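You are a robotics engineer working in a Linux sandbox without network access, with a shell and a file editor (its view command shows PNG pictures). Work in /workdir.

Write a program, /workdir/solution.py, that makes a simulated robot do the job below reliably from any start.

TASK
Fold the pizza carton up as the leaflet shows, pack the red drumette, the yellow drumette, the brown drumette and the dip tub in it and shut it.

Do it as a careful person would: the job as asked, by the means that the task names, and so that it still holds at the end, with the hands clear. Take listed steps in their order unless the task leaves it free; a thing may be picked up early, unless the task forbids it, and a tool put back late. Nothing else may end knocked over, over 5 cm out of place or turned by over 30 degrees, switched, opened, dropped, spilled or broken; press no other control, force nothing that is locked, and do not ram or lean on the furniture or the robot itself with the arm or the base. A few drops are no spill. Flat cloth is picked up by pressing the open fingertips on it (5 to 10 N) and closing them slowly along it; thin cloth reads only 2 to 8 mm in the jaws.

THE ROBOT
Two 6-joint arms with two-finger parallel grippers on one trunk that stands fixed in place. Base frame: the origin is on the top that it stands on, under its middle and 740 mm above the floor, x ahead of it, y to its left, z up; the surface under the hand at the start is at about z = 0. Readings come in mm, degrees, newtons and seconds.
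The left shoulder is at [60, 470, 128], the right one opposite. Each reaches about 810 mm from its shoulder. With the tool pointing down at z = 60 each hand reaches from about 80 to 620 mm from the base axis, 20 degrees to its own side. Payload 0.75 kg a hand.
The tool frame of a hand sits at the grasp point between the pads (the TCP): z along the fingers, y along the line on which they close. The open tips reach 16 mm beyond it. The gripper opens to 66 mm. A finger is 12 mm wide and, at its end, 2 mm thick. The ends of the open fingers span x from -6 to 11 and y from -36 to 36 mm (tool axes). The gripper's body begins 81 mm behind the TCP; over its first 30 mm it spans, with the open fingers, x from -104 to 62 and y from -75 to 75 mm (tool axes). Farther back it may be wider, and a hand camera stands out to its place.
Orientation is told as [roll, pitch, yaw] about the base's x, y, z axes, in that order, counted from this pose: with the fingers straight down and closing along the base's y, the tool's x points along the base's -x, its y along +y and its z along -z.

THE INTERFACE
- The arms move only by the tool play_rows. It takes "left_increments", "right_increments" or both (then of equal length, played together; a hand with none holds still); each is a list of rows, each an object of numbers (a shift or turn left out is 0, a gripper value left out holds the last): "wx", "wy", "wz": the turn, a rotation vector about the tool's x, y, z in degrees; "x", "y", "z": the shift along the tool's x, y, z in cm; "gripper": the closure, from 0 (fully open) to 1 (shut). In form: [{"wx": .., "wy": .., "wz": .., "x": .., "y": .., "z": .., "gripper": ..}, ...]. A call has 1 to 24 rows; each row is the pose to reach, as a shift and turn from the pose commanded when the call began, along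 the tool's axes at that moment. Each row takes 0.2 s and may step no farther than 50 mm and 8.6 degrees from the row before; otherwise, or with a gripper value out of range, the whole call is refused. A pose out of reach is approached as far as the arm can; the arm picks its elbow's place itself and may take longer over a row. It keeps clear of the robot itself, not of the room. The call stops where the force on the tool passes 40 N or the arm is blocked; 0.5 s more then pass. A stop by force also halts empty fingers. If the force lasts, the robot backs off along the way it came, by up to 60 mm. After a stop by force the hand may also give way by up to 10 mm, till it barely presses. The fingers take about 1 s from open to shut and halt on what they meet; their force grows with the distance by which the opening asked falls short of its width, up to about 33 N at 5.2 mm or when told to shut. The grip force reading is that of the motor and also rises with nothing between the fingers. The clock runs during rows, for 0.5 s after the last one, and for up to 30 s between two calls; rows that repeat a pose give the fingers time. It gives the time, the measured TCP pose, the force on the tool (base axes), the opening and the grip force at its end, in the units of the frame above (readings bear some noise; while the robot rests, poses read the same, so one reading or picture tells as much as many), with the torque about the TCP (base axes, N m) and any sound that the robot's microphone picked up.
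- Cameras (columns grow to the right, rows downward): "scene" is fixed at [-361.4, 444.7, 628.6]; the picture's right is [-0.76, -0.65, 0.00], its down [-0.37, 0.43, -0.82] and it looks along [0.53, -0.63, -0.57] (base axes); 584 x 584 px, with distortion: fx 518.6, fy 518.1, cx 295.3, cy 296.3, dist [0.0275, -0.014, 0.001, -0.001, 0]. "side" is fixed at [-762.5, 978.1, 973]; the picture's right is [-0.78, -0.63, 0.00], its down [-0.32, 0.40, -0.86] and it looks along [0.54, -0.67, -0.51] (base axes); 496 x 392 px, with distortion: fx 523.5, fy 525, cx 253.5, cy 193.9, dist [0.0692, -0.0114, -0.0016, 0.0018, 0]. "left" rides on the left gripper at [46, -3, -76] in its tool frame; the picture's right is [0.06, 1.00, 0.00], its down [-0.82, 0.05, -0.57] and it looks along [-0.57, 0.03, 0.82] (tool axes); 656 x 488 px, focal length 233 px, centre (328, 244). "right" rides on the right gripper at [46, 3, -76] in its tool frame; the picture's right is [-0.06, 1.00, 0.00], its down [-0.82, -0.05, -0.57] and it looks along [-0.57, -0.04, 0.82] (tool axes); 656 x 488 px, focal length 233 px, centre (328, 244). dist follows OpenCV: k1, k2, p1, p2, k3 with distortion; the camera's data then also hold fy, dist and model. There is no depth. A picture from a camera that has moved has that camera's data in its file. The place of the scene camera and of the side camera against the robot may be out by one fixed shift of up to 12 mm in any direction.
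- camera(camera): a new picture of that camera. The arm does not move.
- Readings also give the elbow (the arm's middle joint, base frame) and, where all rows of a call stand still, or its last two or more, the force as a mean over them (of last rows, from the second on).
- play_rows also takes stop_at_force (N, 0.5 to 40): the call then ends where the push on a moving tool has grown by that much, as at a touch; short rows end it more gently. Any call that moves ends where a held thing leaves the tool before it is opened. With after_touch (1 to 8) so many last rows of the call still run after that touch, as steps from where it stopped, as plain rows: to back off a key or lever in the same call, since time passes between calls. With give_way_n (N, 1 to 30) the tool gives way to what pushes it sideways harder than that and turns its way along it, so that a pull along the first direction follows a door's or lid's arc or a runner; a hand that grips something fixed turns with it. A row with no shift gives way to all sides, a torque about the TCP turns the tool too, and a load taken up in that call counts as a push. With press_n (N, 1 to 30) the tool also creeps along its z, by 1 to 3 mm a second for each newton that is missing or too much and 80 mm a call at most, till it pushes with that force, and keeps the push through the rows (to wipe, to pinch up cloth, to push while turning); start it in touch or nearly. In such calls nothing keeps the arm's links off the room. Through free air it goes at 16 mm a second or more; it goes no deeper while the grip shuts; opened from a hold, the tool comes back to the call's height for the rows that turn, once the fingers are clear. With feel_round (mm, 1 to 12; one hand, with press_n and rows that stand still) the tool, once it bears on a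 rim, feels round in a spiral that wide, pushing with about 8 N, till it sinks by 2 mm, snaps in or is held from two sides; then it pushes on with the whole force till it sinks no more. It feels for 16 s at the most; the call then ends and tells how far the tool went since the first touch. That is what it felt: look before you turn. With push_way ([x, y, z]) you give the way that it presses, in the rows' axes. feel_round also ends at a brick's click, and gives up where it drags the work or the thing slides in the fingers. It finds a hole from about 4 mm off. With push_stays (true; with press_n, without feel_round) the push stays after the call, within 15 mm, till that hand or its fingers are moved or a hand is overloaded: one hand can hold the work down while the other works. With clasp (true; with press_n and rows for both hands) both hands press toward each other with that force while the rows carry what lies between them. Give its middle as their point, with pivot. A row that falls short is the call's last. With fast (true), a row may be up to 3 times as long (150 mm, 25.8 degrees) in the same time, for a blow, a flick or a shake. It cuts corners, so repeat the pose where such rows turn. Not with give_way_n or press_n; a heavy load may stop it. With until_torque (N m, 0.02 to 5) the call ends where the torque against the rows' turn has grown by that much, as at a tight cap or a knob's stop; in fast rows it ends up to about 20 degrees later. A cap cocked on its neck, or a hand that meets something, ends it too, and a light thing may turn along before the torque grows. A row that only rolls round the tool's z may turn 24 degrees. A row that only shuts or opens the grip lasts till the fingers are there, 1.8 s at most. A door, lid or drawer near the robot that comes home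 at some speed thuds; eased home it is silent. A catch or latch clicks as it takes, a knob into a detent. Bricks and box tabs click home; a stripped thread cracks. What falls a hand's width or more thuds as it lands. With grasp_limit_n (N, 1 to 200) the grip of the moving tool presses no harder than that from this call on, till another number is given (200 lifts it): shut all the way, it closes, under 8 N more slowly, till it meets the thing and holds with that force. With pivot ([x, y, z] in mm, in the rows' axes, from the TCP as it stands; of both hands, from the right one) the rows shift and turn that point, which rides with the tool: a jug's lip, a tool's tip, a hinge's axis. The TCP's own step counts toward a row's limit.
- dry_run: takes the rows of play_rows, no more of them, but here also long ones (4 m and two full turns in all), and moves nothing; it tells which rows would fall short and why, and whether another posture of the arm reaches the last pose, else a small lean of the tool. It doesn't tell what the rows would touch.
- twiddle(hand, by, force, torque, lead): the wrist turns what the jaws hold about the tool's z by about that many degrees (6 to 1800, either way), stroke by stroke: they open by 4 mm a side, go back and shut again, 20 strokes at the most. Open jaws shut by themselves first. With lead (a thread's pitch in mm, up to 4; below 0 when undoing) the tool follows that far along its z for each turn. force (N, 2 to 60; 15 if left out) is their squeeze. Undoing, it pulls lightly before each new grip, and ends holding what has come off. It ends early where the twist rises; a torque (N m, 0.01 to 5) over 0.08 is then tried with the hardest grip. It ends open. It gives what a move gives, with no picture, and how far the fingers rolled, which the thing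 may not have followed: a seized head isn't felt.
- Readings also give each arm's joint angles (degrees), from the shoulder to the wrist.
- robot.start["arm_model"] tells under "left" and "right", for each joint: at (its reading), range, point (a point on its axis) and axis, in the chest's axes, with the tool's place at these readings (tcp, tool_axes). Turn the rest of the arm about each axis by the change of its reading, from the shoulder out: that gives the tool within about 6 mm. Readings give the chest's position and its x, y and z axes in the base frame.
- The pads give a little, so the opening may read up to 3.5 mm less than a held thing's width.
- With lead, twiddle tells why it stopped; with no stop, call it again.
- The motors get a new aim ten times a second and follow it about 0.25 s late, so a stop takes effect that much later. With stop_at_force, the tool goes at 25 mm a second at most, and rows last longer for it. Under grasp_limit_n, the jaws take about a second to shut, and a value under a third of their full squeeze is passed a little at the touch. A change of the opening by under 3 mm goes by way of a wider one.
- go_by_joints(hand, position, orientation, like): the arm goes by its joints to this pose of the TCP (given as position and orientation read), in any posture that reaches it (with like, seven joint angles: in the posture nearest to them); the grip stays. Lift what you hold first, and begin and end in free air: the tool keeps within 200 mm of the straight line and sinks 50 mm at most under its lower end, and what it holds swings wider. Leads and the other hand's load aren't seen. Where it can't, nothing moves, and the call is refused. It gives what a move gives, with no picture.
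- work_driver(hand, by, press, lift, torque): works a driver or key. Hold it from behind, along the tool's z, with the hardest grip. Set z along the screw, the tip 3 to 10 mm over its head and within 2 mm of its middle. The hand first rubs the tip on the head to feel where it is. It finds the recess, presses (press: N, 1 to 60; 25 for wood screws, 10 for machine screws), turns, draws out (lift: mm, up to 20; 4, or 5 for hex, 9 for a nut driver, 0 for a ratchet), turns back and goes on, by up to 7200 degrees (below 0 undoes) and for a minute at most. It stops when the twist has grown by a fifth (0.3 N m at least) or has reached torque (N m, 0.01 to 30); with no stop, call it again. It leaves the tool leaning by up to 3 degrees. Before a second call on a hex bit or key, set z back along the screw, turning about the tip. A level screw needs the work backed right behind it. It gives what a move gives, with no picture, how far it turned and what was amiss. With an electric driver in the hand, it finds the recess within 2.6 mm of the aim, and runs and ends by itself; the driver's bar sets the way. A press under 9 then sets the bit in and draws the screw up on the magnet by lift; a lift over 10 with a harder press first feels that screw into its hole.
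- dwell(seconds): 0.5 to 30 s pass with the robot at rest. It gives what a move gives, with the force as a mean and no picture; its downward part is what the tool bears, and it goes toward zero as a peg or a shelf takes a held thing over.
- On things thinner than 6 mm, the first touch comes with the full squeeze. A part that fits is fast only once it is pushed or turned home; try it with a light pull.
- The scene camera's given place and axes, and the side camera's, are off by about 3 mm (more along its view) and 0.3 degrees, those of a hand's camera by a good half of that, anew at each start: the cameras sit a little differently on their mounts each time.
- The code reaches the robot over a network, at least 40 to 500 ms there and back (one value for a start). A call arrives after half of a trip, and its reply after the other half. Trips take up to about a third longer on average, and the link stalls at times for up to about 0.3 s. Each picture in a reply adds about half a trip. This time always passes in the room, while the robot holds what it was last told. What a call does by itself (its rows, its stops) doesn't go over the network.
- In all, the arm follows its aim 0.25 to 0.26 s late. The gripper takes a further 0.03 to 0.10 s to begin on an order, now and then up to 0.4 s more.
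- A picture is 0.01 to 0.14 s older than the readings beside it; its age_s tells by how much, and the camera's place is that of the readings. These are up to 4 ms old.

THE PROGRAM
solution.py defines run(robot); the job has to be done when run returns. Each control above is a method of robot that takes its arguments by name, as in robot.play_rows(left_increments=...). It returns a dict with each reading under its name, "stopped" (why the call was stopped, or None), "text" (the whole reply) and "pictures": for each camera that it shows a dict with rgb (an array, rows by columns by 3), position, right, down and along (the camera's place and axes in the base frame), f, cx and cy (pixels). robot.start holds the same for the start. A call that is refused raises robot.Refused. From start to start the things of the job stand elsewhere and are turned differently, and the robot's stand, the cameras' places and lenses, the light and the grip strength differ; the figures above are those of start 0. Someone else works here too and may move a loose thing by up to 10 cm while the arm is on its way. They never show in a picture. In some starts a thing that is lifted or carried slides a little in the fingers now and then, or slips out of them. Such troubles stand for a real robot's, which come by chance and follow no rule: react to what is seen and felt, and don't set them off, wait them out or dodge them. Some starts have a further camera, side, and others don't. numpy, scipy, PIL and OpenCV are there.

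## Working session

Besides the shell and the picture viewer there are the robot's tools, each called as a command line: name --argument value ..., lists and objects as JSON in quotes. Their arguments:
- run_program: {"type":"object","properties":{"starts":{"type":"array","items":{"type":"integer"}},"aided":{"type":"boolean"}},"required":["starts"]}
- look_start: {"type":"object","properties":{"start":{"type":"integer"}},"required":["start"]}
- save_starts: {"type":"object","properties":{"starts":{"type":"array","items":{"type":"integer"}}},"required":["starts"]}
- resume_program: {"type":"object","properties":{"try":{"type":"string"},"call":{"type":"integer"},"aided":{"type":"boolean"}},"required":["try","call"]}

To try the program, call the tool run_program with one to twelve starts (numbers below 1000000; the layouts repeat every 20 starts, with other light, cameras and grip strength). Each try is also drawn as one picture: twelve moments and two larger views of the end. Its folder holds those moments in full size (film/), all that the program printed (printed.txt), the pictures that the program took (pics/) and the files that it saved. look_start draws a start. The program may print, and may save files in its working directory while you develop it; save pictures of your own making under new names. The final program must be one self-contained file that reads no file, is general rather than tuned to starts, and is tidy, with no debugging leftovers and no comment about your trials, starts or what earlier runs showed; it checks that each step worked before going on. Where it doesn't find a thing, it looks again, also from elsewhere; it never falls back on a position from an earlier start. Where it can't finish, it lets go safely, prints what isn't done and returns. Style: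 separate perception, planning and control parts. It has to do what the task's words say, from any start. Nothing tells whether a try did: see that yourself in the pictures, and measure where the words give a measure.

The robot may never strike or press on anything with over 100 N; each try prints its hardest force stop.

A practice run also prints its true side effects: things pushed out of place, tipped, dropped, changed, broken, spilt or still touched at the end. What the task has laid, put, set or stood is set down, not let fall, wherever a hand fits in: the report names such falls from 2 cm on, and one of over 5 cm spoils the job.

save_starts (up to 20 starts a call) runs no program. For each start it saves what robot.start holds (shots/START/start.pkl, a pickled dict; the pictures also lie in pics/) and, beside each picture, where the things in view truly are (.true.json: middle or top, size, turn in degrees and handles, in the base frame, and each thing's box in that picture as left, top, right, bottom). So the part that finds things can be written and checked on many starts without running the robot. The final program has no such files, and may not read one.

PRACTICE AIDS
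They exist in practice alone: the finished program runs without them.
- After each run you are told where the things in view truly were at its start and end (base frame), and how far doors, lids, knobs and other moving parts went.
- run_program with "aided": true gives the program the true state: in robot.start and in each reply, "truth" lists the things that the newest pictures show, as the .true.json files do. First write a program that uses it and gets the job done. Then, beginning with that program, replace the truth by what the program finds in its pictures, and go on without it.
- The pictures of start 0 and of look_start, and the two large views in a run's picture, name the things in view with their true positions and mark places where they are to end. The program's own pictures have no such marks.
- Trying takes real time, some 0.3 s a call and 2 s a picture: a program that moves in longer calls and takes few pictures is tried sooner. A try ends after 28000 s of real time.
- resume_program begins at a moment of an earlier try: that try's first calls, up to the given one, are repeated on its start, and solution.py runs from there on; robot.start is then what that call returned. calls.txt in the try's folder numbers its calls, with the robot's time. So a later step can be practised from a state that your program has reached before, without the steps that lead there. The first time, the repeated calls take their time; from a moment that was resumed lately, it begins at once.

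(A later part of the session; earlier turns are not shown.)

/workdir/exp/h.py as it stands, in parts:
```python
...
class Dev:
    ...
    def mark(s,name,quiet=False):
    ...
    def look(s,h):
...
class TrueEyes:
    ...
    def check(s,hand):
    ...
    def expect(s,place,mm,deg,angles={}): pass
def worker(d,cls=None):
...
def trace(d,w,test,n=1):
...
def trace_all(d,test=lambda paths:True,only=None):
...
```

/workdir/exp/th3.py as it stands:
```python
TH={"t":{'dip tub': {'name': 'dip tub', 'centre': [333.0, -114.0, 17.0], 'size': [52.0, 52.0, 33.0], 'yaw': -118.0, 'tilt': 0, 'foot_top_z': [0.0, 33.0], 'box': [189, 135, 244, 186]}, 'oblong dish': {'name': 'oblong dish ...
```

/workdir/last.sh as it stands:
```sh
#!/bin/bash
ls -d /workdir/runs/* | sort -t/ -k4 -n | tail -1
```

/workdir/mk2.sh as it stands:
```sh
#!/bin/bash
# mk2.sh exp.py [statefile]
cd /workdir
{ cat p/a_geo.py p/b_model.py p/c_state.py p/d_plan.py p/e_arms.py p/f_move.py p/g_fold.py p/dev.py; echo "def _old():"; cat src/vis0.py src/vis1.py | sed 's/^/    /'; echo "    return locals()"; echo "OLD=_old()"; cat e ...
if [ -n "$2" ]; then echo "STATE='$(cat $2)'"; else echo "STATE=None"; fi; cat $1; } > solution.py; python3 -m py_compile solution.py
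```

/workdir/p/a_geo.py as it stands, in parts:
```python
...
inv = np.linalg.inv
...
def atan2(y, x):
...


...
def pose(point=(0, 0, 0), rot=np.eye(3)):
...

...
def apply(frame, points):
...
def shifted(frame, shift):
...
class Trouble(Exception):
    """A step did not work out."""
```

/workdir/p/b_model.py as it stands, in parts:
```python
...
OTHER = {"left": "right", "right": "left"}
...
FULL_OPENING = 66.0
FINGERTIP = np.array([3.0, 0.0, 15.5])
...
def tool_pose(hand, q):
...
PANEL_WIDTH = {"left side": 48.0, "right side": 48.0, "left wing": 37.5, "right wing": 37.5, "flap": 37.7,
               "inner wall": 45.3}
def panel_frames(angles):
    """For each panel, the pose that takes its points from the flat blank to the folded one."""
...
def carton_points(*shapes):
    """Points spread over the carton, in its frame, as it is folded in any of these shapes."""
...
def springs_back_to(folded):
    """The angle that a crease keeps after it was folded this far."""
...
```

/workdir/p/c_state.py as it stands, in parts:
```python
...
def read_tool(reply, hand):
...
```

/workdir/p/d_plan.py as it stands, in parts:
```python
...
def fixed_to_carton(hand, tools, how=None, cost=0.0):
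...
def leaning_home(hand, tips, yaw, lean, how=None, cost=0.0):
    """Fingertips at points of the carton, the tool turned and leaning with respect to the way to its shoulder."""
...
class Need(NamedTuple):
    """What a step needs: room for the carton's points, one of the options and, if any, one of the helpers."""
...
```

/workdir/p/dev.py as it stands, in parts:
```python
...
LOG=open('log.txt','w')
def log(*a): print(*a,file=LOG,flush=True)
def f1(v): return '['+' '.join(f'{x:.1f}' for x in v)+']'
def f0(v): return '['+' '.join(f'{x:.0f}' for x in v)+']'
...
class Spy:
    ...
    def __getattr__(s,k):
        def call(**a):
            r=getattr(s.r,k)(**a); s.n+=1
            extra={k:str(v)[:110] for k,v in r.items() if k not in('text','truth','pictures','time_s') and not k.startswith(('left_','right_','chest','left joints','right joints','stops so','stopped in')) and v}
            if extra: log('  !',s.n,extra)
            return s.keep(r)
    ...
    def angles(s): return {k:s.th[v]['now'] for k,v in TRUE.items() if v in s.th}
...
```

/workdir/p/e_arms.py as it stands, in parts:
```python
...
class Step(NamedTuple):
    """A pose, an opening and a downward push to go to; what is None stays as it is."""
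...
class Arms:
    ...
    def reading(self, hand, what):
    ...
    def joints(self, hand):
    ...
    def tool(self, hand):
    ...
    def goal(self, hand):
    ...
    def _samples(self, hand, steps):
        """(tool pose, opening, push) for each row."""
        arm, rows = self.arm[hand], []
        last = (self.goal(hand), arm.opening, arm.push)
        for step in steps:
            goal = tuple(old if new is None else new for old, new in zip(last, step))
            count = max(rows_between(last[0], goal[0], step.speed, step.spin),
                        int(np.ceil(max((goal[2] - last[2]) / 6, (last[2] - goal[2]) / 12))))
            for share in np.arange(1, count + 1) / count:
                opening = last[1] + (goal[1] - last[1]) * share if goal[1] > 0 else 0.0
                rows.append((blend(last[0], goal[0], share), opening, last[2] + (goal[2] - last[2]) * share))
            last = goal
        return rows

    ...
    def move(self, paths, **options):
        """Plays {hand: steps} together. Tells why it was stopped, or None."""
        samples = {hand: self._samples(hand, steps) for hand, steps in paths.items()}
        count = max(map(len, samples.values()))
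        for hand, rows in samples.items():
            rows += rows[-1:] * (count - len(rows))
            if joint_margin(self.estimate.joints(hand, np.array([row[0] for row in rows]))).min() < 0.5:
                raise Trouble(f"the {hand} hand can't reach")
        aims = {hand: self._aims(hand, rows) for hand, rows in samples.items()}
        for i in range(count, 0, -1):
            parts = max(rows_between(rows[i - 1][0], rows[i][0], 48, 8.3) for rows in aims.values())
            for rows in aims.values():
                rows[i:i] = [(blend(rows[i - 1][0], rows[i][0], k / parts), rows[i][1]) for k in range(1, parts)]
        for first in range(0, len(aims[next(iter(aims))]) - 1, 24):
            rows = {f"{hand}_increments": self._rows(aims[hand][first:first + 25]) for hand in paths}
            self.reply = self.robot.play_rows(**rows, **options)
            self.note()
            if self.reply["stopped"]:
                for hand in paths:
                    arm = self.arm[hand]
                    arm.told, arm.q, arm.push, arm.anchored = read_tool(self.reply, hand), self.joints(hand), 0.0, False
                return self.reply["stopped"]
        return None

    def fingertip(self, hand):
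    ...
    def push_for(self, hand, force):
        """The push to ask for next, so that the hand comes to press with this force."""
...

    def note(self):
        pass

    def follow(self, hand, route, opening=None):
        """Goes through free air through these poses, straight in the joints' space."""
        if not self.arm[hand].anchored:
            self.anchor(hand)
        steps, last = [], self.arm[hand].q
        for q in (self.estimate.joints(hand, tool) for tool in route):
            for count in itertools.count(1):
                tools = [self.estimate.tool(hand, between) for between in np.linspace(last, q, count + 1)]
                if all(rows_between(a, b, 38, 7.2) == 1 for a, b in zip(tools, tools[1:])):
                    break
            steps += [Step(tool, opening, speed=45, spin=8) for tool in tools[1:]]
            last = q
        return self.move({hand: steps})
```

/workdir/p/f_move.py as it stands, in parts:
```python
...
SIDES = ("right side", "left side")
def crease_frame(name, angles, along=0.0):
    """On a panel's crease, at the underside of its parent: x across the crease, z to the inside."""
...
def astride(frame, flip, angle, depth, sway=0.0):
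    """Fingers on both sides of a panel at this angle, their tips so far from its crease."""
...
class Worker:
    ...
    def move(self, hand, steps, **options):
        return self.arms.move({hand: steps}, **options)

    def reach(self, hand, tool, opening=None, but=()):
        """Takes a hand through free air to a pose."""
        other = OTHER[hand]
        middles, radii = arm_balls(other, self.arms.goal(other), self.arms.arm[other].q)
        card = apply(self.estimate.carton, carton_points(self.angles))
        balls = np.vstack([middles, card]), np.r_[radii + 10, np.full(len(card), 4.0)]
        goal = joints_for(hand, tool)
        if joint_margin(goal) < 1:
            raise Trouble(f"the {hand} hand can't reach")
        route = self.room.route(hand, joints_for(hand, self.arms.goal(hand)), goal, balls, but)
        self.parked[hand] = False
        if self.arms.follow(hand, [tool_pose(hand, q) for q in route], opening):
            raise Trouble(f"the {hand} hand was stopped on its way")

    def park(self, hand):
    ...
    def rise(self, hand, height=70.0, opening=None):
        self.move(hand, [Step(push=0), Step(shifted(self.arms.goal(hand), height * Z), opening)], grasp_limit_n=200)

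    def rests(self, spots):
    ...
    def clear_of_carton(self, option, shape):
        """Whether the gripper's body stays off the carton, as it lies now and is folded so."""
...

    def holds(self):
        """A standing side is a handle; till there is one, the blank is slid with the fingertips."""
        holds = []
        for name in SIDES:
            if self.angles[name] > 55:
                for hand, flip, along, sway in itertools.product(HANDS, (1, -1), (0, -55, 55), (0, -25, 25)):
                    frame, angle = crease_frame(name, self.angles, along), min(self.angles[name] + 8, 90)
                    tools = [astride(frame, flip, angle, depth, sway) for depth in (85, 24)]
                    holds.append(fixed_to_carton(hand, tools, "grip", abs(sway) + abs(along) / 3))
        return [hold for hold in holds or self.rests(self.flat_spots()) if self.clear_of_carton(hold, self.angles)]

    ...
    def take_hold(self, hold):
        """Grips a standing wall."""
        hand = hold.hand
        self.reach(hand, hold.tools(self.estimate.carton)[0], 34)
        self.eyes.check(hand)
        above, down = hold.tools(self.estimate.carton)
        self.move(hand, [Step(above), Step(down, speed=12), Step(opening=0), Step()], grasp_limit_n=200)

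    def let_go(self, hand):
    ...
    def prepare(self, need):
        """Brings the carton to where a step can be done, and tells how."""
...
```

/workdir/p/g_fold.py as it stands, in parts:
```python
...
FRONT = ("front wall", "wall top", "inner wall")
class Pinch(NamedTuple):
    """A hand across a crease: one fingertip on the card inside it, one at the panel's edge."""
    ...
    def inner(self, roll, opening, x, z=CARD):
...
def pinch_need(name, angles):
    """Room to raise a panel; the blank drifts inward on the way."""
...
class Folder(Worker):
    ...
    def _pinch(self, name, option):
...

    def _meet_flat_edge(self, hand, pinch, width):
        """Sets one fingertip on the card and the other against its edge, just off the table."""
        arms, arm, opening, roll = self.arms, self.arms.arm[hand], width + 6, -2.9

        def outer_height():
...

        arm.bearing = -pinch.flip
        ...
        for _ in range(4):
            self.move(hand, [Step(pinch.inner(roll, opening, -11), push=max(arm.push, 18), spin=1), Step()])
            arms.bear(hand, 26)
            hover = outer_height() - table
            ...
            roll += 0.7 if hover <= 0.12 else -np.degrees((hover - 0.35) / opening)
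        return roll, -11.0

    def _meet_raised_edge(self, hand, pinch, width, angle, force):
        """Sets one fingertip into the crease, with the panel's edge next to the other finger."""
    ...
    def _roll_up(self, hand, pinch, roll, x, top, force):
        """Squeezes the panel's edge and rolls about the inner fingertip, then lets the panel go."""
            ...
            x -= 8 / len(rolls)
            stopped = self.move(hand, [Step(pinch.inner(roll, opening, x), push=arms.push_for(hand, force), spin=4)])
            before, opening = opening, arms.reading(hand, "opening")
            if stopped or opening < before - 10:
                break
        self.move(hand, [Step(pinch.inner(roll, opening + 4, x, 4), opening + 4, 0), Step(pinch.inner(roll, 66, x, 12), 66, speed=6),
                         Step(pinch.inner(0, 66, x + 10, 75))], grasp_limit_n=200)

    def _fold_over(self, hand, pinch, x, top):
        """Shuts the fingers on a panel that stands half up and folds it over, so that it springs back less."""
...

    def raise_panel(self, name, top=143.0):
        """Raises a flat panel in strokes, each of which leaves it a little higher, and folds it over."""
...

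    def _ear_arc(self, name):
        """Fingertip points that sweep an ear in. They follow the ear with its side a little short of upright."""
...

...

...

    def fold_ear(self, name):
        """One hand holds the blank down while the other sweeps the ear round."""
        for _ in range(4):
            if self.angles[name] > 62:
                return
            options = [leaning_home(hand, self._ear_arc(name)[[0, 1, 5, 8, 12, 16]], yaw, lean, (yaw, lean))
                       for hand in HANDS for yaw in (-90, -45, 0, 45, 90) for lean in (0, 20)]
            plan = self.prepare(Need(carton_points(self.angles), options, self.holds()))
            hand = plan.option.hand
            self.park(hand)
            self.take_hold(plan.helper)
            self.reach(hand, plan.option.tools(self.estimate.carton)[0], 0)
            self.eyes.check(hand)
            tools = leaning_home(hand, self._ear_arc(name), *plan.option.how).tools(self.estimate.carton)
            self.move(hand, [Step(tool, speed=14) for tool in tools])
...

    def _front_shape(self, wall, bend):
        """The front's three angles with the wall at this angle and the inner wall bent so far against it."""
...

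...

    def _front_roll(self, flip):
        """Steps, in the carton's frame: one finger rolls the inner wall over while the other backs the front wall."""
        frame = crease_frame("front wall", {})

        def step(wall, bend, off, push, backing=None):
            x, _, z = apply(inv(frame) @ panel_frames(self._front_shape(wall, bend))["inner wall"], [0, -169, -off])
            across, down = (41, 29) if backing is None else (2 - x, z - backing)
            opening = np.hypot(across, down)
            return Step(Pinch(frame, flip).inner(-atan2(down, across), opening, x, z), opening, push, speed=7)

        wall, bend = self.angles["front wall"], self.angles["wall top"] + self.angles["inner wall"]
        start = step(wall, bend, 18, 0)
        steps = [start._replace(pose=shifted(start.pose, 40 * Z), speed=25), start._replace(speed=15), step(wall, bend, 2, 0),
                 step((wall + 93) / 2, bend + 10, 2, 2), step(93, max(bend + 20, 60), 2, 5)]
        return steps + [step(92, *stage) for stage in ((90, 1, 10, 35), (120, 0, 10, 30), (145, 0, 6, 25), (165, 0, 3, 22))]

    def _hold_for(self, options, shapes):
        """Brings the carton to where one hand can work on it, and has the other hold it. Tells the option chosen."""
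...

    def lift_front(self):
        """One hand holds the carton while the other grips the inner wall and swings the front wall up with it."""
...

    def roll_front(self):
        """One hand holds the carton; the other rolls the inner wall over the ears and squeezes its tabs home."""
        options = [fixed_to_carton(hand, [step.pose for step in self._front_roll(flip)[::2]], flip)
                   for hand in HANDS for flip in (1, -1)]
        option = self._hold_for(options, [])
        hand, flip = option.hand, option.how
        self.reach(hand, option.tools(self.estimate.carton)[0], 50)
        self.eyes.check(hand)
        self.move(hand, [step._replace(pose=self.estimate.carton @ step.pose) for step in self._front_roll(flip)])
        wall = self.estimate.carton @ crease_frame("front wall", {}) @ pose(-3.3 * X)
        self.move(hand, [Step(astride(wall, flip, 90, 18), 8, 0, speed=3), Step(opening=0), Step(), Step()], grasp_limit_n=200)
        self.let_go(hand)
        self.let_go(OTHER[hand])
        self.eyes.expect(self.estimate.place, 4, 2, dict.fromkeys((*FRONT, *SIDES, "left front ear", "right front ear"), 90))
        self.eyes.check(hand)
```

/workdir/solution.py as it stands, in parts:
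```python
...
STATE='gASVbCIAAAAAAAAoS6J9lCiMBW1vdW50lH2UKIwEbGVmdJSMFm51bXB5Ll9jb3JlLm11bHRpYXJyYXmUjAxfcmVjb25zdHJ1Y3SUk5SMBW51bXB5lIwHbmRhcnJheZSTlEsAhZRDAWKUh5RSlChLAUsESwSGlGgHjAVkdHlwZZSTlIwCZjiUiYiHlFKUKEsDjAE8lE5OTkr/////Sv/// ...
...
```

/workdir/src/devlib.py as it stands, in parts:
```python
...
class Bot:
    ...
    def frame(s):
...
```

```bash
cd /workdir && cat $(./last.sh)/log.txt
```

```text
163 C[183 -197 2] y201 LS67 RS70 LFE68 RFE75
plan [243 -212 191] right (-1, 0)  1.00
167 R[94 -0 26] e[-3 -0 1] F[-2 -1 11] o2.0 g29 p0 | 
168 R[44 16 26] e[0 -2 1] F[4 3 4] o2.0 g29 p0 | 
170 C[242 -208 2] y192 LS68 RS70 LFE68 RFE75
plan stay right (-1, 0)  0.68
173 R[0 -169 3] e[0 -0 1] F[1 1 11] o50.6 g0 p5 | 
174 R[2 -158 2] e[2 -2 -0] F[-2 -8 3] o51.3 g1 p6 | 
175 R[2 -157 1] e[2 -1 -0] F[-2 -8 9] o51.2 g1 p18 | 
176 R[2 -157 1] e[2 -1 -0] F[-4 -10 16] o51.2 g1 p27 | 
177 R[2 -156 1] e[2 -0 -0] F[-6 -11 20] o51.2 g1 p33 | 
178 R[2 -156 1] e[2 -0 -0] F[-5 -10 22] o51.1 g0 p37 | 
179 R[2 -156 2] e[2 -0 -0] F[-5 -12 25] o51.1 g0 p40 | 
180 R[3 -155 1] e[3 -1 -0] F[-4 -11 22] o51.0 g11 p40 | 
181 R[4 -154 7] e[4 -2 -0] F[-6 -16 26] o50.5 g11 p42 | WT6 IW8
182 R[5 -148 12] e[5 -2 -1] F[-6 -15 29] o50.3 g11 p42 | WT13 IW14
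184 C[245 -232 2] y192 LS68 RS70 LFE68 RFE75 IW3
187 R[0 -170 3] e[0 -1 2] F[-0 -1 13] o50.8 g0 p5 | IW3
188 R[2 -158 2] e[2 -2 1] F[-3 -8 2] o51.6 g1 p6 | IW3
189 R[2 -158 1] e[2 -2 0] F[-2 -8 10] o51.6 g1 p18 | IW3
190 R[2 -158 1] e[2 -2 0] F[-4 -10 13] o51.6 g2 p27 | IW3
191 R[2 -158 1] e[2 -2 0] F[-4 -8 17] o51.6 g2 p35 | IW3
192 R[2 -158 1] e[2 -2 0] F[-4 -9 21] o51.4 g1 p40 | IW3
193 R[2 -158 1] e[2 -2 0] F[-5 -11 26] o51.4 g1 p43 | IW3
194 R[2 -158 1] e[2 -1 -0] F[-6 -13 28] o51.4 g1 p43 | IW3
195 R[2 -158 1] e[2 -1 -0] F[-5 -12 29] o51.3 g0 p43 | IW3
196 R[2 -157 1] e[2 -3 -0] F[-6 -16 27] o51.0 g12 p43 | IW3
197 R[4 -154 6] e[4 -3 -1] F[-7 -15 27] o50.3 g11 p42 | WT6 IW11
198 R[6 -148 11] e[5 -3 -1] F[-5 -14 27] o50.1 g11 p42 | WT11 IW18
200 C[248 -254 2] y192 LS68 RS70 LFE67 RFE74 IW6
203 R[1 -163 2] e[1 1 -0] F[0 0 7] o52.7 g0 p5 | IW6
204 R[1 -163 2] e[1 0 -0] F[-1 -2 21] o52.9 g0 p13 | IW6
205 R[1 -163 2] e[1 1 -0] F[-0 -3 22] o52.7 g0 p15 | IW6
206 R[0 -161 3] e[0 1 0] F[-3 -4 14] o49.6 g12 p15 | IW7
207 R[1 -160 8] e[1 -0 0] F[-5 -8 12] o48.9 g10 p21 | WT4 IW16
208 R[3 -156 12] e[3 -0 0] F[-4 -9 16] o48.4 g12 p28 | WT8 IW24
209 R[3 -152 16] e[3 -1 -0] F[-5 -10 20] o47.7 g12 p33 | WT9 IW36
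210 R[5 -146 20] e[5 0 -0] F[-4 -8 28] o46.4 g11 p35 | WT5 IW53
  ! 211 {'stopped': 'stopped in row 2 (right hand): the force on the tool passed its limit at 44 N (the readings are from after the'}
211 R[5 -146 21] e[0 0 0] F[1 2 8] o38.8 g16 p0 | WT2 IW53
212 C[249 -265 2] y193 LS68 RS70 LFE67 RFE74 WT2 IW53
215 C[246 -263 2] y194 LS67 RS70 LFE67 RFE74 IW26
216 R[0 -155 7] e[1 -3 4] F[2 -4 21] o30.0 g2 p5 | WT-2 IW23
217 R[1 -153 3] e[1 -1 1] F[-1 -2 0] o30.0 g2 p8 | IW23
218 R[1 -152 3] e[1 -0 1] F[-3 -6 6] o29.9 g2 p16 | IW23
219 R[1 -152 3] e[1 -0 1] F[-4 -6 12] o29.9 g2 p20 | IW23
220 R[1 -146 22] e[2 -3 8] F[1 -3 8] o9.4 g29 p0 | WT2 IW49
221 R[-4 -131 16] e[-3 -1 6] F[-1 2 10] o1.7 g29 p0 | WT4 IW140
223 C[251 -255 2] y196 LS67 RS70 LFE68 RFE75 IW73
MARK iw 223
```

```bash
cd /workdir && python3 - <<'E'
s=open('p/e_arms.py').read()
s=s.replace("""                opening = last[1] + (goal[1] - last[1]) * share if goal[1] > 0 else 0.0
""","""                opening = last[1] + (goal[1] - last[1]) * share if last[1] > 0 and goal[1] > 0 else goal[1]
""")
s=s.replace('''        """Plays {hand: steps} together. Tells why it was stopped, or None."""''','''        """Plays {hand: steps} together."""''')
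s=s.replace("""                    arm.told, arm.q, arm.push, arm.anchored = read_tool(self.reply, hand), self.joints(hand), 0.0, False
                return self.reply["stopped"]
        return None
""","""                    arm.told, arm.q, arm.push, arm.anchored = read_tool(self.reply, hand), self.joints(hand), 0.0, False
                    arm.opening = max(self.reading(hand, "opening"), 0.1)
                raise Trouble(self.reply["stopped"])
""")
s=s.replace("        return self.move({hand: steps})\n","        self.move({hand: steps})\n")
open('p/e_arms.py','w').write(s)
s=open('p/f_move.py').read()
s=s.replace("        return self.arms.move({hand: steps}, **options)","        self.arms.move({hand: steps}, **options)")
s=s.replace("""        if self.arms.follow(hand, [tool_pose(hand, q) for q in route], opening):
            raise Trouble(f"the {hand} hand was stopped on its way")
""","""        self.arms.follow(hand, [tool_pose(hand, q) for q in route], opening)
""")
s=s.replace("""        self.move(hand, [Step(push=0), Step(shifted(self.arms.goal(hand), height * Z), opening)], grasp_limit_n=200)
""","""        self.move(hand, [Step(push=0), Step(shifted(self.arms.goal(hand), height * Z), opening)])

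    def back_off(self):
        \"\"\"Frees the hands from whatever they are in, and has a fresh look.\"\"\"
        for hand in HANDS:
            if apply(self.arms.goal(hand), FINGERTIP)[2] < 70:
                wider = min(FULL_OPENING, max(self.arms.reading(hand, "opening") + 12, 26))
                self.move(hand, [Step(opening=wider, push=0), Step(), Step(self.arms.goal(hand) @ pose(-25 * Z), speed=8)])
                self.rise(hand, 55)
        self.eyes.expect(self.estimate.place, 20, 8)
        self.eyes.check("right")

    def persist(self, what, done, action, tries):
        \"\"\"Repeats an action till it is seen to have worked.\"\"\"
        for _ in range(tries):
            if done():
                return
            try:
                action()
            except Trouble as trouble:
                print(f"{what}: {trouble}")
                self.back_off()
        if not done():
            raise Trouble(f"{what} isn't done")
""")
open('p/f_move.py','w').write(s)
s=open('p/g_fold.py').read()
s=s.replace("""            stopped = self.move(hand, [Step(pinch.inner(roll, opening, x), push=arms.push_for(hand, force), spin=4)])""","""            self.move(hand, [Step(pinch.inner(roll, opening, x), push=arms.push_for(hand, force), spin=4)])""").replace("if stopped or opening < before - 10","if opening < before - 10")
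s=s.replace("Step(pinch.inner(0, 66, x + 10, 75))], grasp_limit_n=200)","Step(pinch.inner(0, 66, x + 10, 75))])")
i=s.index("    def raise_panel("); j=s.index("    def _ear_arc")
s=s[:i]+'''    def slope(self, name):
        """A panel's angle; the narrow wall top counts with the inner wall."""
        return self.angles[name] + (self.angles["wall top"] if name == "inner wall" else 0)

    def raise_panel(self, name, top=143.0):
        """One stroke that leaves a panel higher than it was: the first ones lift its edge, the last folds it over."""
        need, width = pinch_need(name, self.angles), PANEL_WIDTH[name]
        option = self.prepare(need._replace(options=[o for o in need.options if self.clear_of_carton(o, self.angles)])).option
        hand = option.hand
        self.reach(hand, option.tools(self.estimate.carton)[0], min(66, width + 18))
        self.eyes.check(hand)
        pinch, angle = self._pinch(name, option), self.slope(name)
        if angle < 4:
            self._roll_up(hand, pinch, *self._meet_flat_edge(hand, pinch, width), 22, 26)
            folded, drift = 29, 20
        elif angle < 32:
            force = 24 if angle < 15 else 18
            self._roll_up(hand, pinch, *self._meet_raised_edge(hand, pinch, width, angle, force), 45, force)
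            folded, drift = angle + 51, 12
        else:
            self._fold_over(hand, pinch, self._meet_raised_edge(hand, pinch, width, angle, 14)[1], top)
            folded, drift = top - 8, 3
        self.eyes.expect(self.estimate.place - drift * pinch.frame[:3, 0], 8, 2, {name: springs_back_to(folded)})
        self.eyes.check(hand)

    def _hold_for(self, options, shapes=()):
        """Brings the carton to where one hand can work on it, and has the other hold it. Tells the option chosen."""
        plan = self.prepare(Need(carton_points(self.angles, *({**self.angles, **shape} for shape in shapes)), options, self.holds()))
        self.park(plan.option.hand)
        self.take_hold(plan.helper)
        self.move(plan.helper.hand, [Step(push=7)])
        return plan.option

'''+s[j:]
i=s.index("    def fold_ear("); j=s.index("    def _front_shape")
s=s[:i]+'''    def fold_ear(self, name):
        """One hand holds the carton while the other sweeps the ear round, well past square."""
        option = self._hold_for([leaning_home(hand, self._ear_arc(name)[[0, 1, 5, 8, 12, 16]], yaw, lean, (yaw, lean))
                                 for hand in HANDS for yaw in (-90, -45, 0, 45, 90) for lean in (0, 20)])
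        hand = option.hand
        self.reach(hand, option.tools(self.estimate.carton)[0], 0)
        self.eyes.check(hand)
        tools = leaning_home(hand, self._ear_arc(name), *option.how).tools(self.estimate.carton)
        self.move(hand, [Step(tool, speed=14) for tool in tools])
        self.let_go(OTHER[hand])
        self.eyes.expect(self.estimate.place, 3, 2, {name: 72})
        self.eyes.check(hand)

'''+s[j:]
i=s.rindex("    def _hold_for("); j=s.index("    def lift_front")
s=s[:i]+s[j:]
s=s.replace("self._hold_for(options, [])","self._hold_for(options)")
open('p/g_fold.py','w').write(s)
s=open('p/dev.py').read()
s=s.replace("def f1(v)","_print=print\ndef print(*a,**k):\n    _print(*a,**k)\n    if 'file' not in k: _print('PRINT',str(a[0])[:120],file=LOG,flush=True)\ndef f1(v)").replace("if extra: log","extra.pop('stopped',0)\n            if extra: log")
open('p/dev.py','w').write(s)
E
cat > exp/g5.py <<'E'
def run(robot):
    d=Dev(robot,STATE); w=worker(d)
    w.persist('iw',lambda:w.slope('inner wall')>58,lambda:w.raise_panel('inner wall'),8); d.mark('iw')
    trace(d,w,lambda s:len(s)>8 and s[0].spin!=4 or len(s)==4 and s[0].speed==3)
    w.lift_front(); d.mark('lift')
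    if w.angles['front wall']>35: w.roll_front(); d.mark('front')
E
./mk2.sh exp/g5.py runs/045_start3/state_ears.txt
```

```text
(no output)
```

resume_program --try "045_start3" --call 162 --aided true

```text
start 3: the program crashed; ended at 516 s after 138 calls; force stops 1, the hardest at 47 N; side effects: none; picture: runs/050_start3/film.png
truly, at the start (base frame, mm): pizza carton middle [135.0, -239.0, 2.0], turned 179.0 degrees; red drumette middle [171.0, 93.0, 18.0], turned 101.0 degrees; pizza carton inside top [135.0, -241.0, 3.0], turned 179.0 degrees; yellow drumette middle [231.0, 108.0, 19.0], turned -77.0 degrees; brown drumette middle [290.0, 124.0, 18.0], turned 109.0 degrees; dip tub middle [333.0, -114.0, 17.0], turned -118.0 degrees; oblong dish middle [231.0, 108.0, 6.0], turned 105.0 degrees; pizza carton left front ear middle [252.0, -128.0, 2.0], turned to -0.0 degrees (shut 90.0, open 0.0); pizza carton inner wall middle [137.0, -74.0, 2.0], turned to 0.0 degrees (shut 90.0, open 0.0); pizza carton wall top middle [136.0, -101.0, 2.0], turned to -0.0 degrees (shut 90.0, open 0.0); pizza carton front wall middle [136.0, -129.0, 2.0], turned to -0.0 degrees (shut 90.0, open 0.0); pizza carton left side middle [251.0, -240.0, 2.0], turned to 0.0 degrees (shut 90.0, open 0.0); leaflet middle [551.0, -169.0, 133.0], turned -110.0 degrees; pizza carton left back ear middle [249.0, -351.0, 2.0], turned to 0.0 degrees (shut 90.0, open 0.0); pizza carton right front ear middle [21.0, -126.0, 2.0], turned to -0.0 degrees (shut 90.0, open 0.0); pizza carton back wall middle [134.0, -350.0, 2.0], turned to -0.0 degrees (shut 90.0, open 0.0)
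truly, at the end (base frame, mm): pizza carton middle [269.0, -322.0, 2.0], turned -167.0 degrees; red drumette middle [171.0, 93.0, 18.0], turned 101.0 degrees; pizza carton inside top [269.0, -324.0, 3.0], turned -167.0 degrees; yellow drumette middle [231.0, 108.0, 19.0], turned -77.0 degrees; brown drumette middle [290.0, 124.0, 18.0], turned 109.0 degrees; dip tub middle [357.0, -114.0, 17.0], turned -101.0 degrees; pizza carton inner wall middle [231.0, -163.0, 10.0], turned to 21.7 degrees (shut 90.0, open 0.0); pizza carton wall top middle [237.0, -188.0, 2.0], turned to 0.4 degrees (shut 90.0, open 0.0); pizza carton front wall middle [243.0, -214.0, 2.0], turned to -0.1 degrees (shut 90.0, open 0.0); pizza carton left front ear middle [321.0, -213.0, 34.0], turned to 67.4 degrees (shut 90.0, open 0.0); pizza carton right front ear middle [176.0, -251.0, 34.0], turned to 74.5 degrees (shut 90.0, open 0.0); pizza carton left side middle [367.0, -299.0, 24.0], turned to 67.4 degrees (shut 90.0, open 0.0); pizza carton right side middle [172.0, -345.0, 24.0], turned to 69.7 degrees (shut 90.0, open 0.0); pizza carton back wall middle [294.0, -430.0, 2.0], turned to 0.0 degrees (shut 90.0, open 0.0); pizza carton left back ear middle [392.0, -406.0, 24.0], turned to -0.3 degrees (shut 90.0, open 0.0); pizza carton right back ear middle [197.0, -452.0, 24.0], turned to -0.3 degrees (shut 90.0, open 0.0)
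truly, parts that move: pizza carton left front ear turns from 90 (shut) to 0 (open) degrees: -0 at the start, -0 to 67.9 on the way, 67.4 at the end; pizza carton inner wall turns from 90 (shut) to 0 (open) degrees: 0 at the start, -1.2 to 51.2 on the way, 21.7 at the end; pizza carton wall top turns from 90 (shut) to 0 (open) degrees: -0 at the start, -0.1 to 14 on the way, 0.4 at the end; pizza carton front wall turns from 90 (shut) to 0 (open) degrees: -0 at the start, -0.2 to 0.2 on the way, -0.1 at the end; pizza carton left side turns from 90 (shut) to 0 (open) degrees: 0 at the start, 0 to 67.4 on the way, 67.4 at the end; pizza carton left back ear turns from 90 (shut) to 0 (open) degrees: 0 at the start, -0.3 to 0 on the way, -0.3 at the end; pizza carton right front ear turns from 90 (shut) to 0 (open) degrees: -0 at the start, -0 to 74.9 on the way, 74.5 at the end; pizza carton back wall turns from 90 (shut) to 0 (open) degrees: -0 at the start, -0 to 0.1 on the way, 0 at the end
iw: stopped in row 2 (right hand): the force on the tool passed its limit at 47 N (the readings are from after the stop); the commanded pose is now the measured one
Traceback (most recent call last):
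  File "solution.py", line 1421, in run
    w.persist('iw',lambda:w.slope('inner wall')>58,lambda:w.raise_panel('inner wall'),8); d.mark('iw')
    ~~~~~~~~~^^^^^^^^^^^^^^^^^^^^^^^^^^^^^^^^^^^^^^^^^^^^^^^^^^^^^^^^^^^^^^^^^^^^^^^^^^^
  File "solution.py", line 828, in persist
    raise Trouble(f"{what} isn't done")
<run_path>.Trouble: iw isn't done
```

```bash
cd /workdir && cat $(./last.sh)/log.txt
```

```text
163 C[183 -197 2] y201 LS67 RS70 LFE68 RFE75
plan [243 -212 191] right (-1, 0)  1.00
170 C[242 -210 2] y192 LS67 RS70 LFE68 RFE75
plan stay right (-1, 0)  0.86
184 C[244 -226 2] y192 LS67 RS70 LFE68 RFE75
202 C[245 -241 2] y192 LS67 RS70 LFE68 RFE75
219 C[247 -255 2] y192 LS67 RS70 LFE68 RFE75
234 C[247 -271 2] y192 LS67 RS70 LFE68 RFE75
plan [262 -271 192] right (-1, 0)  1.00
240 C[262 -269 2] y192 LS67 RS70 LFE68 RFE75
plan stay right (-1, 0)  1.00
255 C[264 -283 2] y193 LS67 RS70 LFE68 RFE75 IW2
270 C[266 -298 2] y193 LS67 RS70 LFE67 RFE74 IW3
286 C[268 -314 2] y193 LS67 RS70 LFE67 RFE74 IW5
PRINT iw: stopped in row 2 (right hand): the force on the tool passed its limit at 47 N (the readings are from after the stop)
300 C[269 -322 2] y193 LS67 RS70 LFE67 RFE74 IW22
```

```bash
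cd /workdir && python3 - <<'E'
s=open('p/g_fold.py').read()
s=s.replace("def _meet_flat_edge(self, hand, pinch, width):","def _meet_flat_edge(self, hand, pinch, width, opening):")
s=s.replace("arms, arm, opening, roll = self.arms, self.arms.arm[hand], width + 6, -2.9","arms, arm, roll = self.arms, self.arms.arm[hand], -2.9")
s=s.replace("pinch.inner(roll, opening, -11)","pinch.inner(roll, opening, width - opening - 5)").replace("return roll, -11.0","return roll, width - opening - 5")
s=s.replace("self._roll_up(hand, pinch, *self._meet_flat_edge(hand, pinch, width), 22, 26)","inside = 3.0 if name == \"inner wall\" else 6.0\n            self._roll_up(hand, pinch, *self._meet_flat_edge(hand, pinch, width, width + inside), 23, 26)")
s=s.replace("""        self.move(hand, [Step(pinch.inner(roll, opening + 4, x, 4), opening + 4, 0), Step(pinch.inner(roll, 66, x, 12), 66, speed=6),
""","""        self.move(hand, [Step(push=0.4 * arms.arm[hand].push), Step(pinch.inner(roll, opening + 4, x, 6), opening + 4, 0),
                         Step(pinch.inner(roll, 66, x, 14), 66, speed=6),
""")
open('p/g_fold.py','w').write(s)
E
cat > exp/g5.py <<'E'
def run(robot):
    d=Dev(robot,STATE); w=worker(d)
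    on=[1]; trace_all(d,lambda p:on and d.arms.arm['right'].opening==0 and d.arms.arm['right'].push>0,('IW','WT','FW','t'))
    w.persist('iw',lambda:w.slope('inner wall')>58,lambda:w.raise_panel('inner wall'),8); d.mark('iw'); on.pop()
    trace(d,w,lambda s:len(s)>8 and s[0].spin!=4 or len(s)==4 and s[0].speed==3)
    w.lift_front(); d.mark('lift')
    if w.angles['front wall']>35: w.roll_front(); d.mark('front')
E
./mk2.sh exp/g5.py runs/045_start3/state_ears.txt
```

```text
(no output)
```

resume_program --try "045_start3" --call 162 --aided true

```text
start 3: the program crashed; ended at 502 s after 102 calls; force stops 0; side effects: wing box roll is still touched; wing box inner is still touched; wing box right side is still touched; picture: runs/051_start3/film.png
truly, at the start (base frame, mm): pizza carton middle [135.0, -239.0, 2.0], turned 179.0 degrees; red drumette middle [171.0, 93.0, 18.0], turned 101.0 degrees; pizza carton inside top [135.0, -241.0, 3.0], turned 179.0 degrees; yellow drumette middle [231.0, 108.0, 19.0], turned -77.0 degrees; brown drumette middle [290.0, 124.0, 18.0], turned 109.0 degrees; dip tub middle [333.0, -114.0, 17.0], turned -118.0 degrees; oblong dish middle [231.0, 108.0, 6.0], turned 105.0 degrees; pizza carton left front ear middle [252.0, -128.0, 2.0], turned to -0.0 degrees (shut 90.0, open 0.0); pizza carton inner wall middle [137.0, -74.0, 2.0], turned to 0.0 degrees (shut 90.0, open 0.0); pizza carton wall top middle [136.0, -101.0, 2.0], turned to -0.0 degrees (shut 90.0, open 0.0); pizza carton front wall middle [136.0, -129.0, 2.0], turned to -0.0 degrees (shut 90.0, open 0.0); pizza carton left side middle [251.0, -240.0, 2.0], turned to 0.0 degrees (shut 90.0, open 0.0); leaflet middle [551.0,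 -169.0, 133.0], turned -110.0 degrees; pizza carton left back ear middle [249.0, -351.0, 2.0], turned to 0.0 degrees (shut 90.0, open 0.0); pizza carton right front ear middle [21.0, -126.0, 2.0], turned to -0.0 degrees (shut 90.0, open 0.0); pizza carton back wall middle [134.0, -350.0, 2.0], turned to -0.0 degrees (shut 90.0, open 0.0)
truly, at the end (base frame, mm): pizza carton middle [231.0, -152.0, 1.0], turned 141.0 degrees; red drumette middle [171.0, 93.0, 18.0], turned 101.0 degrees; pizza carton inside top [230.0, -154.0, 3.0], turned 141.0 degrees; yellow drumette middle [231.0, 108.0, 19.0], turned -77.0 degrees; brown drumette middle [290.0, 124.0, 18.0], turned 109.0 degrees; dip tub middle [397.0, -133.0, 17.0], turned -110.0 degrees; pizza carton wall top middle [283.0, -89.0, 53.0], turned to 23.0 degrees (shut 90.0, open 0.0); pizza carton inner wall middle [267.0, -108.0, 58.0], turned to 59.0 degrees (shut 90.0, open 0.0); pizza carton front wall middle [285.0, -86.0, 26.0], turned to 93.0 degrees (shut 90.0, open 0.0); pizza carton right back ear middle [86.0, -176.0, 25.0], turned to -0.3 degrees (shut 90.0, open 0.0); pizza carton right side middle [156.0, -91.0, 25.0], turned to 77.9 degrees (shut 90.0, open 0.0); pizza carton right front ear middle [226.0, -50.0, 31.0], turned to 104.0 degrees (shut 90.0, open 0.0); pizza carton left front ear middle [332.0, -147.0, 32.0], turned to 121.5 degrees (shut 90.0, open 0.0); pizza carton back wall middle [160.0, -238.0, 2.0], turned to 0.2 degrees (shut 90.0, open 0.0); pizza carton left side middle [307.0, -215.0, 25.0], turned to 73.0 degrees (shut 90.0, open 0.0); pizza carton right lid wing middle [10.0, -255.0, 2.0], turned to 0.3 degrees (shut 90.0, open 0.0)
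truly, parts that move: pizza carton left front ear turns from 90 (shut) to 0 (open) degrees: -0 at the start, -0 to 121.5 on the way, 121.5 at the end; pizza carton inner wall turns from 90 (shut) to 0 (open) degrees: 0 at the start, -0.2 to 96.2 on the way, 59 at the end; pizza carton wall top turns from 90 (shut) to 0 (open) degrees: -0 at the start, -0.1 to 39.5 on the way, 23 at the end; pizza carton front wall turns from 90 (shut) to 0 (open) degrees: -0 at the start, -0.3 to 94.6 on the way, 93 at the end; pizza carton left side turns from 90 (shut) to 0 (open) degrees: 0 at the start, 0 to 73 on the way, 73 at the end; pizza carton left back ear turns from 90 (shut) to 0 (open) degrees: 0 at the start, -0.3 to 0 on the way, -0.3 at the end; pizza carton right front ear turns from 90 (shut) to 0 (open) degrees: -0 at the start, -0 to 109.2 on the way, 104 at the end; pizza carton back wall turns from 90 (shut) to 0 (open) degrees: -0 at the start, -0 to 0.6 on the way, 0.2 at the end
Traceback (most recent call last):
  File "solution.py", line 1427, in run
    if w.angles['front wall']>35: w.roll_front(); d.mark('front')
                                  ~~~~~~~~~~~~^^
  File "solution.py", line 1128, in roll_front
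    self.move(hand, [Step(astride(wall, flip, 90, 18), 8, 0, speed=3), Step(opening=0), Step(), Step()], grasp_limit_n=200)
    ~~~~~~~~~^^^^^^^^^^^^^^^^^^^^^^^^^^^^^^^^^^^^^^^^^^^^^^^^^^^^^^^^^^^^^^^^^^^^^^^^^^^^^^^^^^^^^^^^^^^^^^^^^^^^^^^^^^^^^^
  File "solution.py", line 1404, in move
    r=d.go('s',{h:steps[i:i+n]},**k)
  File "solution.py", line 1359, in go
    r=s.arms.move(paths,**k)
  File "solution.py", line 1411, in move
    r=mv(paths,**k)
  File "solution.py", line 697, in move
    raise Trouble(f"the {hand} hand can't reach")
<run_path>.Trouble: the left hand can't reach
```

```bash
cd /workdir && cat $(./last.sh)/log.txt
```

```text
163 C[183 -197 2] y201 LS67 RS70 LFE68 RFE75
plan [243 -212 191] right (-1, 0)  1.00
170 C[242 -210 2] y191 LS67 RS70 LFE68 RFE75
plan stay right (-1, 0)  0.90
182 R[3 -157 1] e[3 -1 -1] F[-6 -11 26] o48.2 g10 p40 | 
183 R[4 -155 7] e[4 -2 -0] F[-6 -15 25] o47.4 g11 p40 | WT4 IW10
184 R[5 -149 12] e[5 -2 -0] F[-6 -16 27] o47.3 g12 p40 | WT8 IW20
186 C[244 -227 2] y192 LS67 RS70 LFE68 RFE75 IW4
192 R[0 -161 3] e[0 1 0] F[-2 -5 14] o49.7 g11 p17 | IW5
193 R[1 -160 8] e[1 -0 0] F[-5 -9 14] o49.4 g11 p23 | WT4 IW14
194 R[2 -157 12] e[2 -1 0] F[-5 -10 18] o49.1 g10 p29 | WT9 IW21
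195 R[3 -152 17] e[3 -1 0] F[-6 -12 20] o48.6 g11 p33 | WT10 IW33
196 R[5 -146 20] e[4 0 0] F[-4 -9 26] o46.8 g11 p35 | WT6 IW50
198 C[245 -237 2] y192 LS67 RS70 LFE68 RFE75 IW22
203 R[-0 -159 3] e[-0 1 0] F[-2 -5 10] o45.7 g10 p10 | IW22
204 R[1 -159 7] e[1 -1 0] F[-3 -7 9] o40.1 g10 p14 | IW34
205 R[3 -153 11] e[3 -1 1] F[-3 -8 12] o39.4 g11 p20 | WT3 IW44
206 R[3 -148 15] e[3 -1 1] F[-2 -8 15] o39.1 g11 p23 | WT4 IW54
207 R[4 -143 18] e[4 -1 1] F[1 -3 23] o38.6 g11 p25 | WT3 IW68
209 C[248 -248 2] y193 LS67 RS70 LFE68 RFE75 IW33
217 C[245 -252 2] y193 LS67 RS70 LFE68 RFE75 WT17 IW51
MARK iw 217
plan [230 -147 143] right (-1, -40) [97 55 25] 1.00
223 C[231 -147 2] y143 LS67 RS70 LFE68 RFE75 WT17 IW51
plan stay right (-1, -40) [97 55 25] 1.00
226 C[231 -147 2] y143 LS67 RS70 RFE75 WT17
231 C[230 -146 2] y143 LS67 RS76 LFE68 RFE75 WT17 IW51
233 s R[-40 -139 30] e[0 -0 -3] F[0 -8 -2] o1.9 g29 | C[230 -147 2] y142 LS67 RS77 LFE68 RFE75 FW10 WT21 IW58
234 s R[-41 -131 39] e[-1 -0 -4] F[-1 -9 -3] o1.9 g30 | C[230 -147 2] y142 LS67 RS77 LFE68 RFE75 FW19 WT24 IW60
235 s R[-41 -121 48] e[-1 -1 -3] F[-0 -8 -2] o1.9 g29 | C[230 -148 2] y142 LS67 RS76 LFE68 RFE75 FW32 WT24 IW62
236 s R[-41 -113 55] e[-1 -1 -3] F[-0 -8 -3] o1.9 g29 | C[230 -148 2] y142 LS67 RS76 LFE68 RFE75 FW43 WT23 IW56
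237 s R[-41 -104 63] e[-1 -1 -1] F[-1 -7 -3] o1.9 g29 | C[230 -148 2] y142 LS65 RS76 LFE71 RFE78 FW55 WT20 IW47
238 s R[-41 -95 67] e[-1 -1 -1] F[-1 -8 -3] o1.9 g29 | C[230 -148 2] y142 LS64 RS76 LFE77 RFE82 FW65 WT18 IW40
239 s R[-41 -84 70] e[-1 -2 -0] F[-1 -8 -3] o1.9 g29 | C[230 -149 2] y141 LS64 RS76 LFE83 RFE86 FW77 WT14 IW31
240 s R[-41 -74 71] e[-1 -2 0] F[-0 -8 -1] o1.9 g29 | C[230 -149 2] y141 LS64 RS76 LFE92 RFE89 FW87 WT12 IW24
241 s R[-42 -65 70] e[-2 -3 2] F[-0 -10 -1] o2.0 g29 | C[229 -150 2] y141 LS64 RS76 LFE102 RFE109 FW95 WT11 IW19
242 s R[-40 -83 71] e[0 0 0] F[0 3 -0] o1.8 g29 | C[228 -149 3] y141 t1 LS64 RS77 LFE84 RFE86 FW78 WT11 IW30
243 s R[-40 -108 65] e[0 1 -0] F[1 5 -2] o1.8 g29 | C[228 -149 3] y141 t1 LS64 RS78 LFE71 RFE79 FW54 WT12 IW38
244 s R[-40 -108 65] e[0 1 -1] F[-0 0 -0] o34.1 g0 | C[228 -149 2] y141 LS64 RS77 LFE68 RFE75 FW46 WT13 IW38
245 s R[-41 -93 125] e[-1 1 -2] F[1 -1 -3] o34.1 g0 | C[228 -149 2] y141 LS64 RS77 LFE68 RFE75 FW46 WT13 IW38
247 C[228 -149 2] y141 LS64 RS70 LFE68 RFE75 FW46 WT13 IW38
MARK lift 247
plan stay left -1 [97 55 25] 0.72
251 C[228 -149 2] y141 RS70 RFE75 FW46 WT13 IW38
255 C[231 -150 2] y142 RS75 LFE68 RFE75 FW46 WT13 IW38
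256 s L[1 -159 95] e[1 1 -1] F[-8 2 -0] o50.2 g0 | C[231 -150 2] y142 RS75 LFE68 RFE75 FW46 WT13 IW38
257 s L[1 -160 58] e[1 0 1] F[-1 1 2] o50.2 g0 | C[231 -150 2] y142 RS76 LFE68 RFE75 FW46 WT13 IW38
258 s L[0 -145 55] e[0 -0 0] F[5 -2 -0] o50.2 g0 | C[231 -150 2] y142 RS76 LFE68 RFE75 FW46 WT13 IW40
259 s L[-1 -112 59] e[-1 -3 -3] F[6 -4 0] o49.8 g0 | C[231 -150 2] y142 LS64 RS76 LFE78 RFE82 FW65 WT18 IW52
260 s L[-1 -78 50] e[-1 -3 -2] F[9 -5 4] o50.2 g0 | C[231 -150 2] y141 LS69 RS77 LFE116 RFE100 FW92 WT20 IW56
261 s L[-1 -75 52] e[-1 -4 7] F[10 -9 15] o42.1 g1 | C[231 -150 1] y141 LS70 RS77 LFE118 RFE101 FW93 WT21 IW56
262 s L[-3 -71 56] e[-3 0 21] F[11 -7 19] o35.2 g1 | C[231 -152 1] y141 LS72 RS78 LFE120 RFE103 FW93 WT24 IW56
263 s L[-3 -69 58] e[-2 6 31] F[9 -5 21] o28.1 g5 | C[231 -152 1] y141 LS72 RS78 LFE121 RFE103 FW93 WT22 IW59
264 s L[-4 -70 59] e[-3 8 36] F[6 -2 19] o20.5 g6 | C[231 -152 1] y141 LS73 RS78 LFE122 RFE104 FW93 WT23 IW59
```

```bash
cd /workdir
python3 - <<'E'
s=open('p/g_fold.py').read()
i=s.index("    def _front_roll("); j=s.index("    def lift_front")
s=s[:i]+'''    def _front_roll(self, flip):
        """Steps, in the carton's frame: one finger rolls the inner wall over while the other backs the front wall."""
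        frame = crease_frame("front wall", {})

        def step(wall, bend, off, backing=None):
            x, _, z = apply(inv(frame) @ panel_frames(self._front_shape(wall, bend))["inner wall"], [0, -176, -off])
            across, down = (46, 30) if backing is None else (2 - x, z - backing)
            opening = np.hypot(across, down)
            return Step(Pinch(frame, flip).inner(-atan2(down, across), opening, x, z), opening, speed=7)

        wall, bend = self.angles["front wall"], self.angles["wall top"] + self.angles["inner wall"]
        start = step(wall, bend, 18)
        steps = [start._replace(pose=shifted(start.pose, 40 * Z), speed=25), start._replace(speed=15), step(wall, bend, 2),
                 step((wall + 90) / 2, bend + 10, 2), step(90, max(bend + 20, 65), 2)]
        return steps + [step(90, *stage) for stage in ((85, 1, 36), (105, 1, 32), (125, 0, 27), (145, 0, 21), (162, 0, 17))]

'''+s[j:]
i=s.index("    def roll_front(")
s=s[:i]+'''    def roll_front(self):
        """One hand holds a side upright; the other rolls the inner wall over the ears and squeezes its tabs home."""
        options = [fixed_to_carton(hand, [self._front_roll(flip)[i].pose for i in (0, 1, 4, 6, 9)] + [self._front_grip(flip, 80)],
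                                   flip, 30 * (hand == "left")) for hand in HANDS for flip in (1, -1)]
        option = self._hold_for(options, upright=True)
        hand, flip, arms = option.hand, option.how, self.arms
        self.reach(hand, option.tools(self.estimate.carton)[0], 55)
        self.eyes.check(hand)
        steps = [step._replace(pose=self.estimate.carton @ step.pose) for step in self._front_roll(flip)]
        arms.arm[hand].bearing = flip
        self.move(hand, steps[:5])
        for step in steps[5:]:
            arms.press_to(hand, step, 31)
        self.move(hand, [Step(self.estimate.carton @ self._front_grip(flip, 15), 8, 0, speed=3), Step(opening=0), Step(), Step()],
                  grasp_limit_n=200)
        self.let_go(hand)
        self.let_go(OTHER[hand])
        self.eyes.expect(self.estimate.place, 4, 2, dict.fromkeys((*FRONT, *SIDES, "left front ear", "right front ear"), 90))
        self.eyes.check(hand)

    @staticmethod
    def _front_grip(flip, depth):
        return astride(crease_frame("front wall", {}) @ pose(-3.3 * X), flip, 90, depth)
'''
s=s.replace("def _hold_for(self, options, shapes=()):","def _hold_for(self, options, shapes=(), upright=False):")
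s=s.replace("options, self.holds()))\n        self.park(plan.option.hand)\n        self.take_hold(plan.helper)\n        self.move(plan.helper.hand, [Step(push=7)])","options,\n                                 self.holds(upright)))\n        self.park(plan.option.hand)\n        self.take_hold(plan.helper)\n        self.move(plan.helper.hand, [Step(plan.helper.tools(self.estimate.carton)[-1], push=7, speed=5, spin=3)])")
open('p/g_fold.py','w').write(s)
s=open('p/f_move.py').read()
s=s.replace("def holds(self):","def holds(self, upright=False):")
s=s.replace("""                    tools = [astride(frame, flip, angle, depth, sway) for depth in (85, 24)]
""","""                    tools = [astride(frame, flip, angle, depth, sway) for depth in (85, 24)]
                    tools += [astride(frame, flip, 91, 24, sway)] * upright
""")
s=s.replace("above, down = hold.tools(self.estimate.carton)\n        self.move(hand, [Step(above), Step(down, speed=12), Step(opening=0)","above, down, *_ = hold.tools(self.estimate.carton)\n        self.move(hand, [Step(above), Step(down, speed=12), Step(opening=0)")
open('p/f_move.py','w').write(s)
s=open('p/e_arms.py').read()
s=s.replace("    def note(self):",'''    def press_to(self, hand, step, most):
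        """Takes a step down against what resists it, pushing as hard as needed but no more than `most`."""
        push = min(self.arm[hand].push, self.reading(hand, "wrist_force")[2])
        for _ in range(8):
            self.move({hand: [step._replace(push=max(push, 0.0)), Step()]})
            if self.tool(hand)[2, 3] - self.goal(hand)[2, 3] < 4:
                return
            if self.reading(hand, "wrist_force")[2] > most:
                break
            push = self.push_for(hand, most + 3)
        raise Trouble(f"the {hand} hand doesn't get down")

    def note(self):''')
open('p/e_arms.py','w').write(s)
E
cat > exp/g5.py <<'E'
def run(robot):
    d=Dev(robot,STATE); w=worker(d)
    trace_all(d,lambda p:any(apply(d.arms.tool(h),FINGERTIP)[2]<75 for h in p))
    if w.angles['front wall']>35: w.roll_front(); d.mark('front')
E
./mk2.sh exp/g5.py runs/051_start3/state_lift.txt
```

```text
(no output)
```

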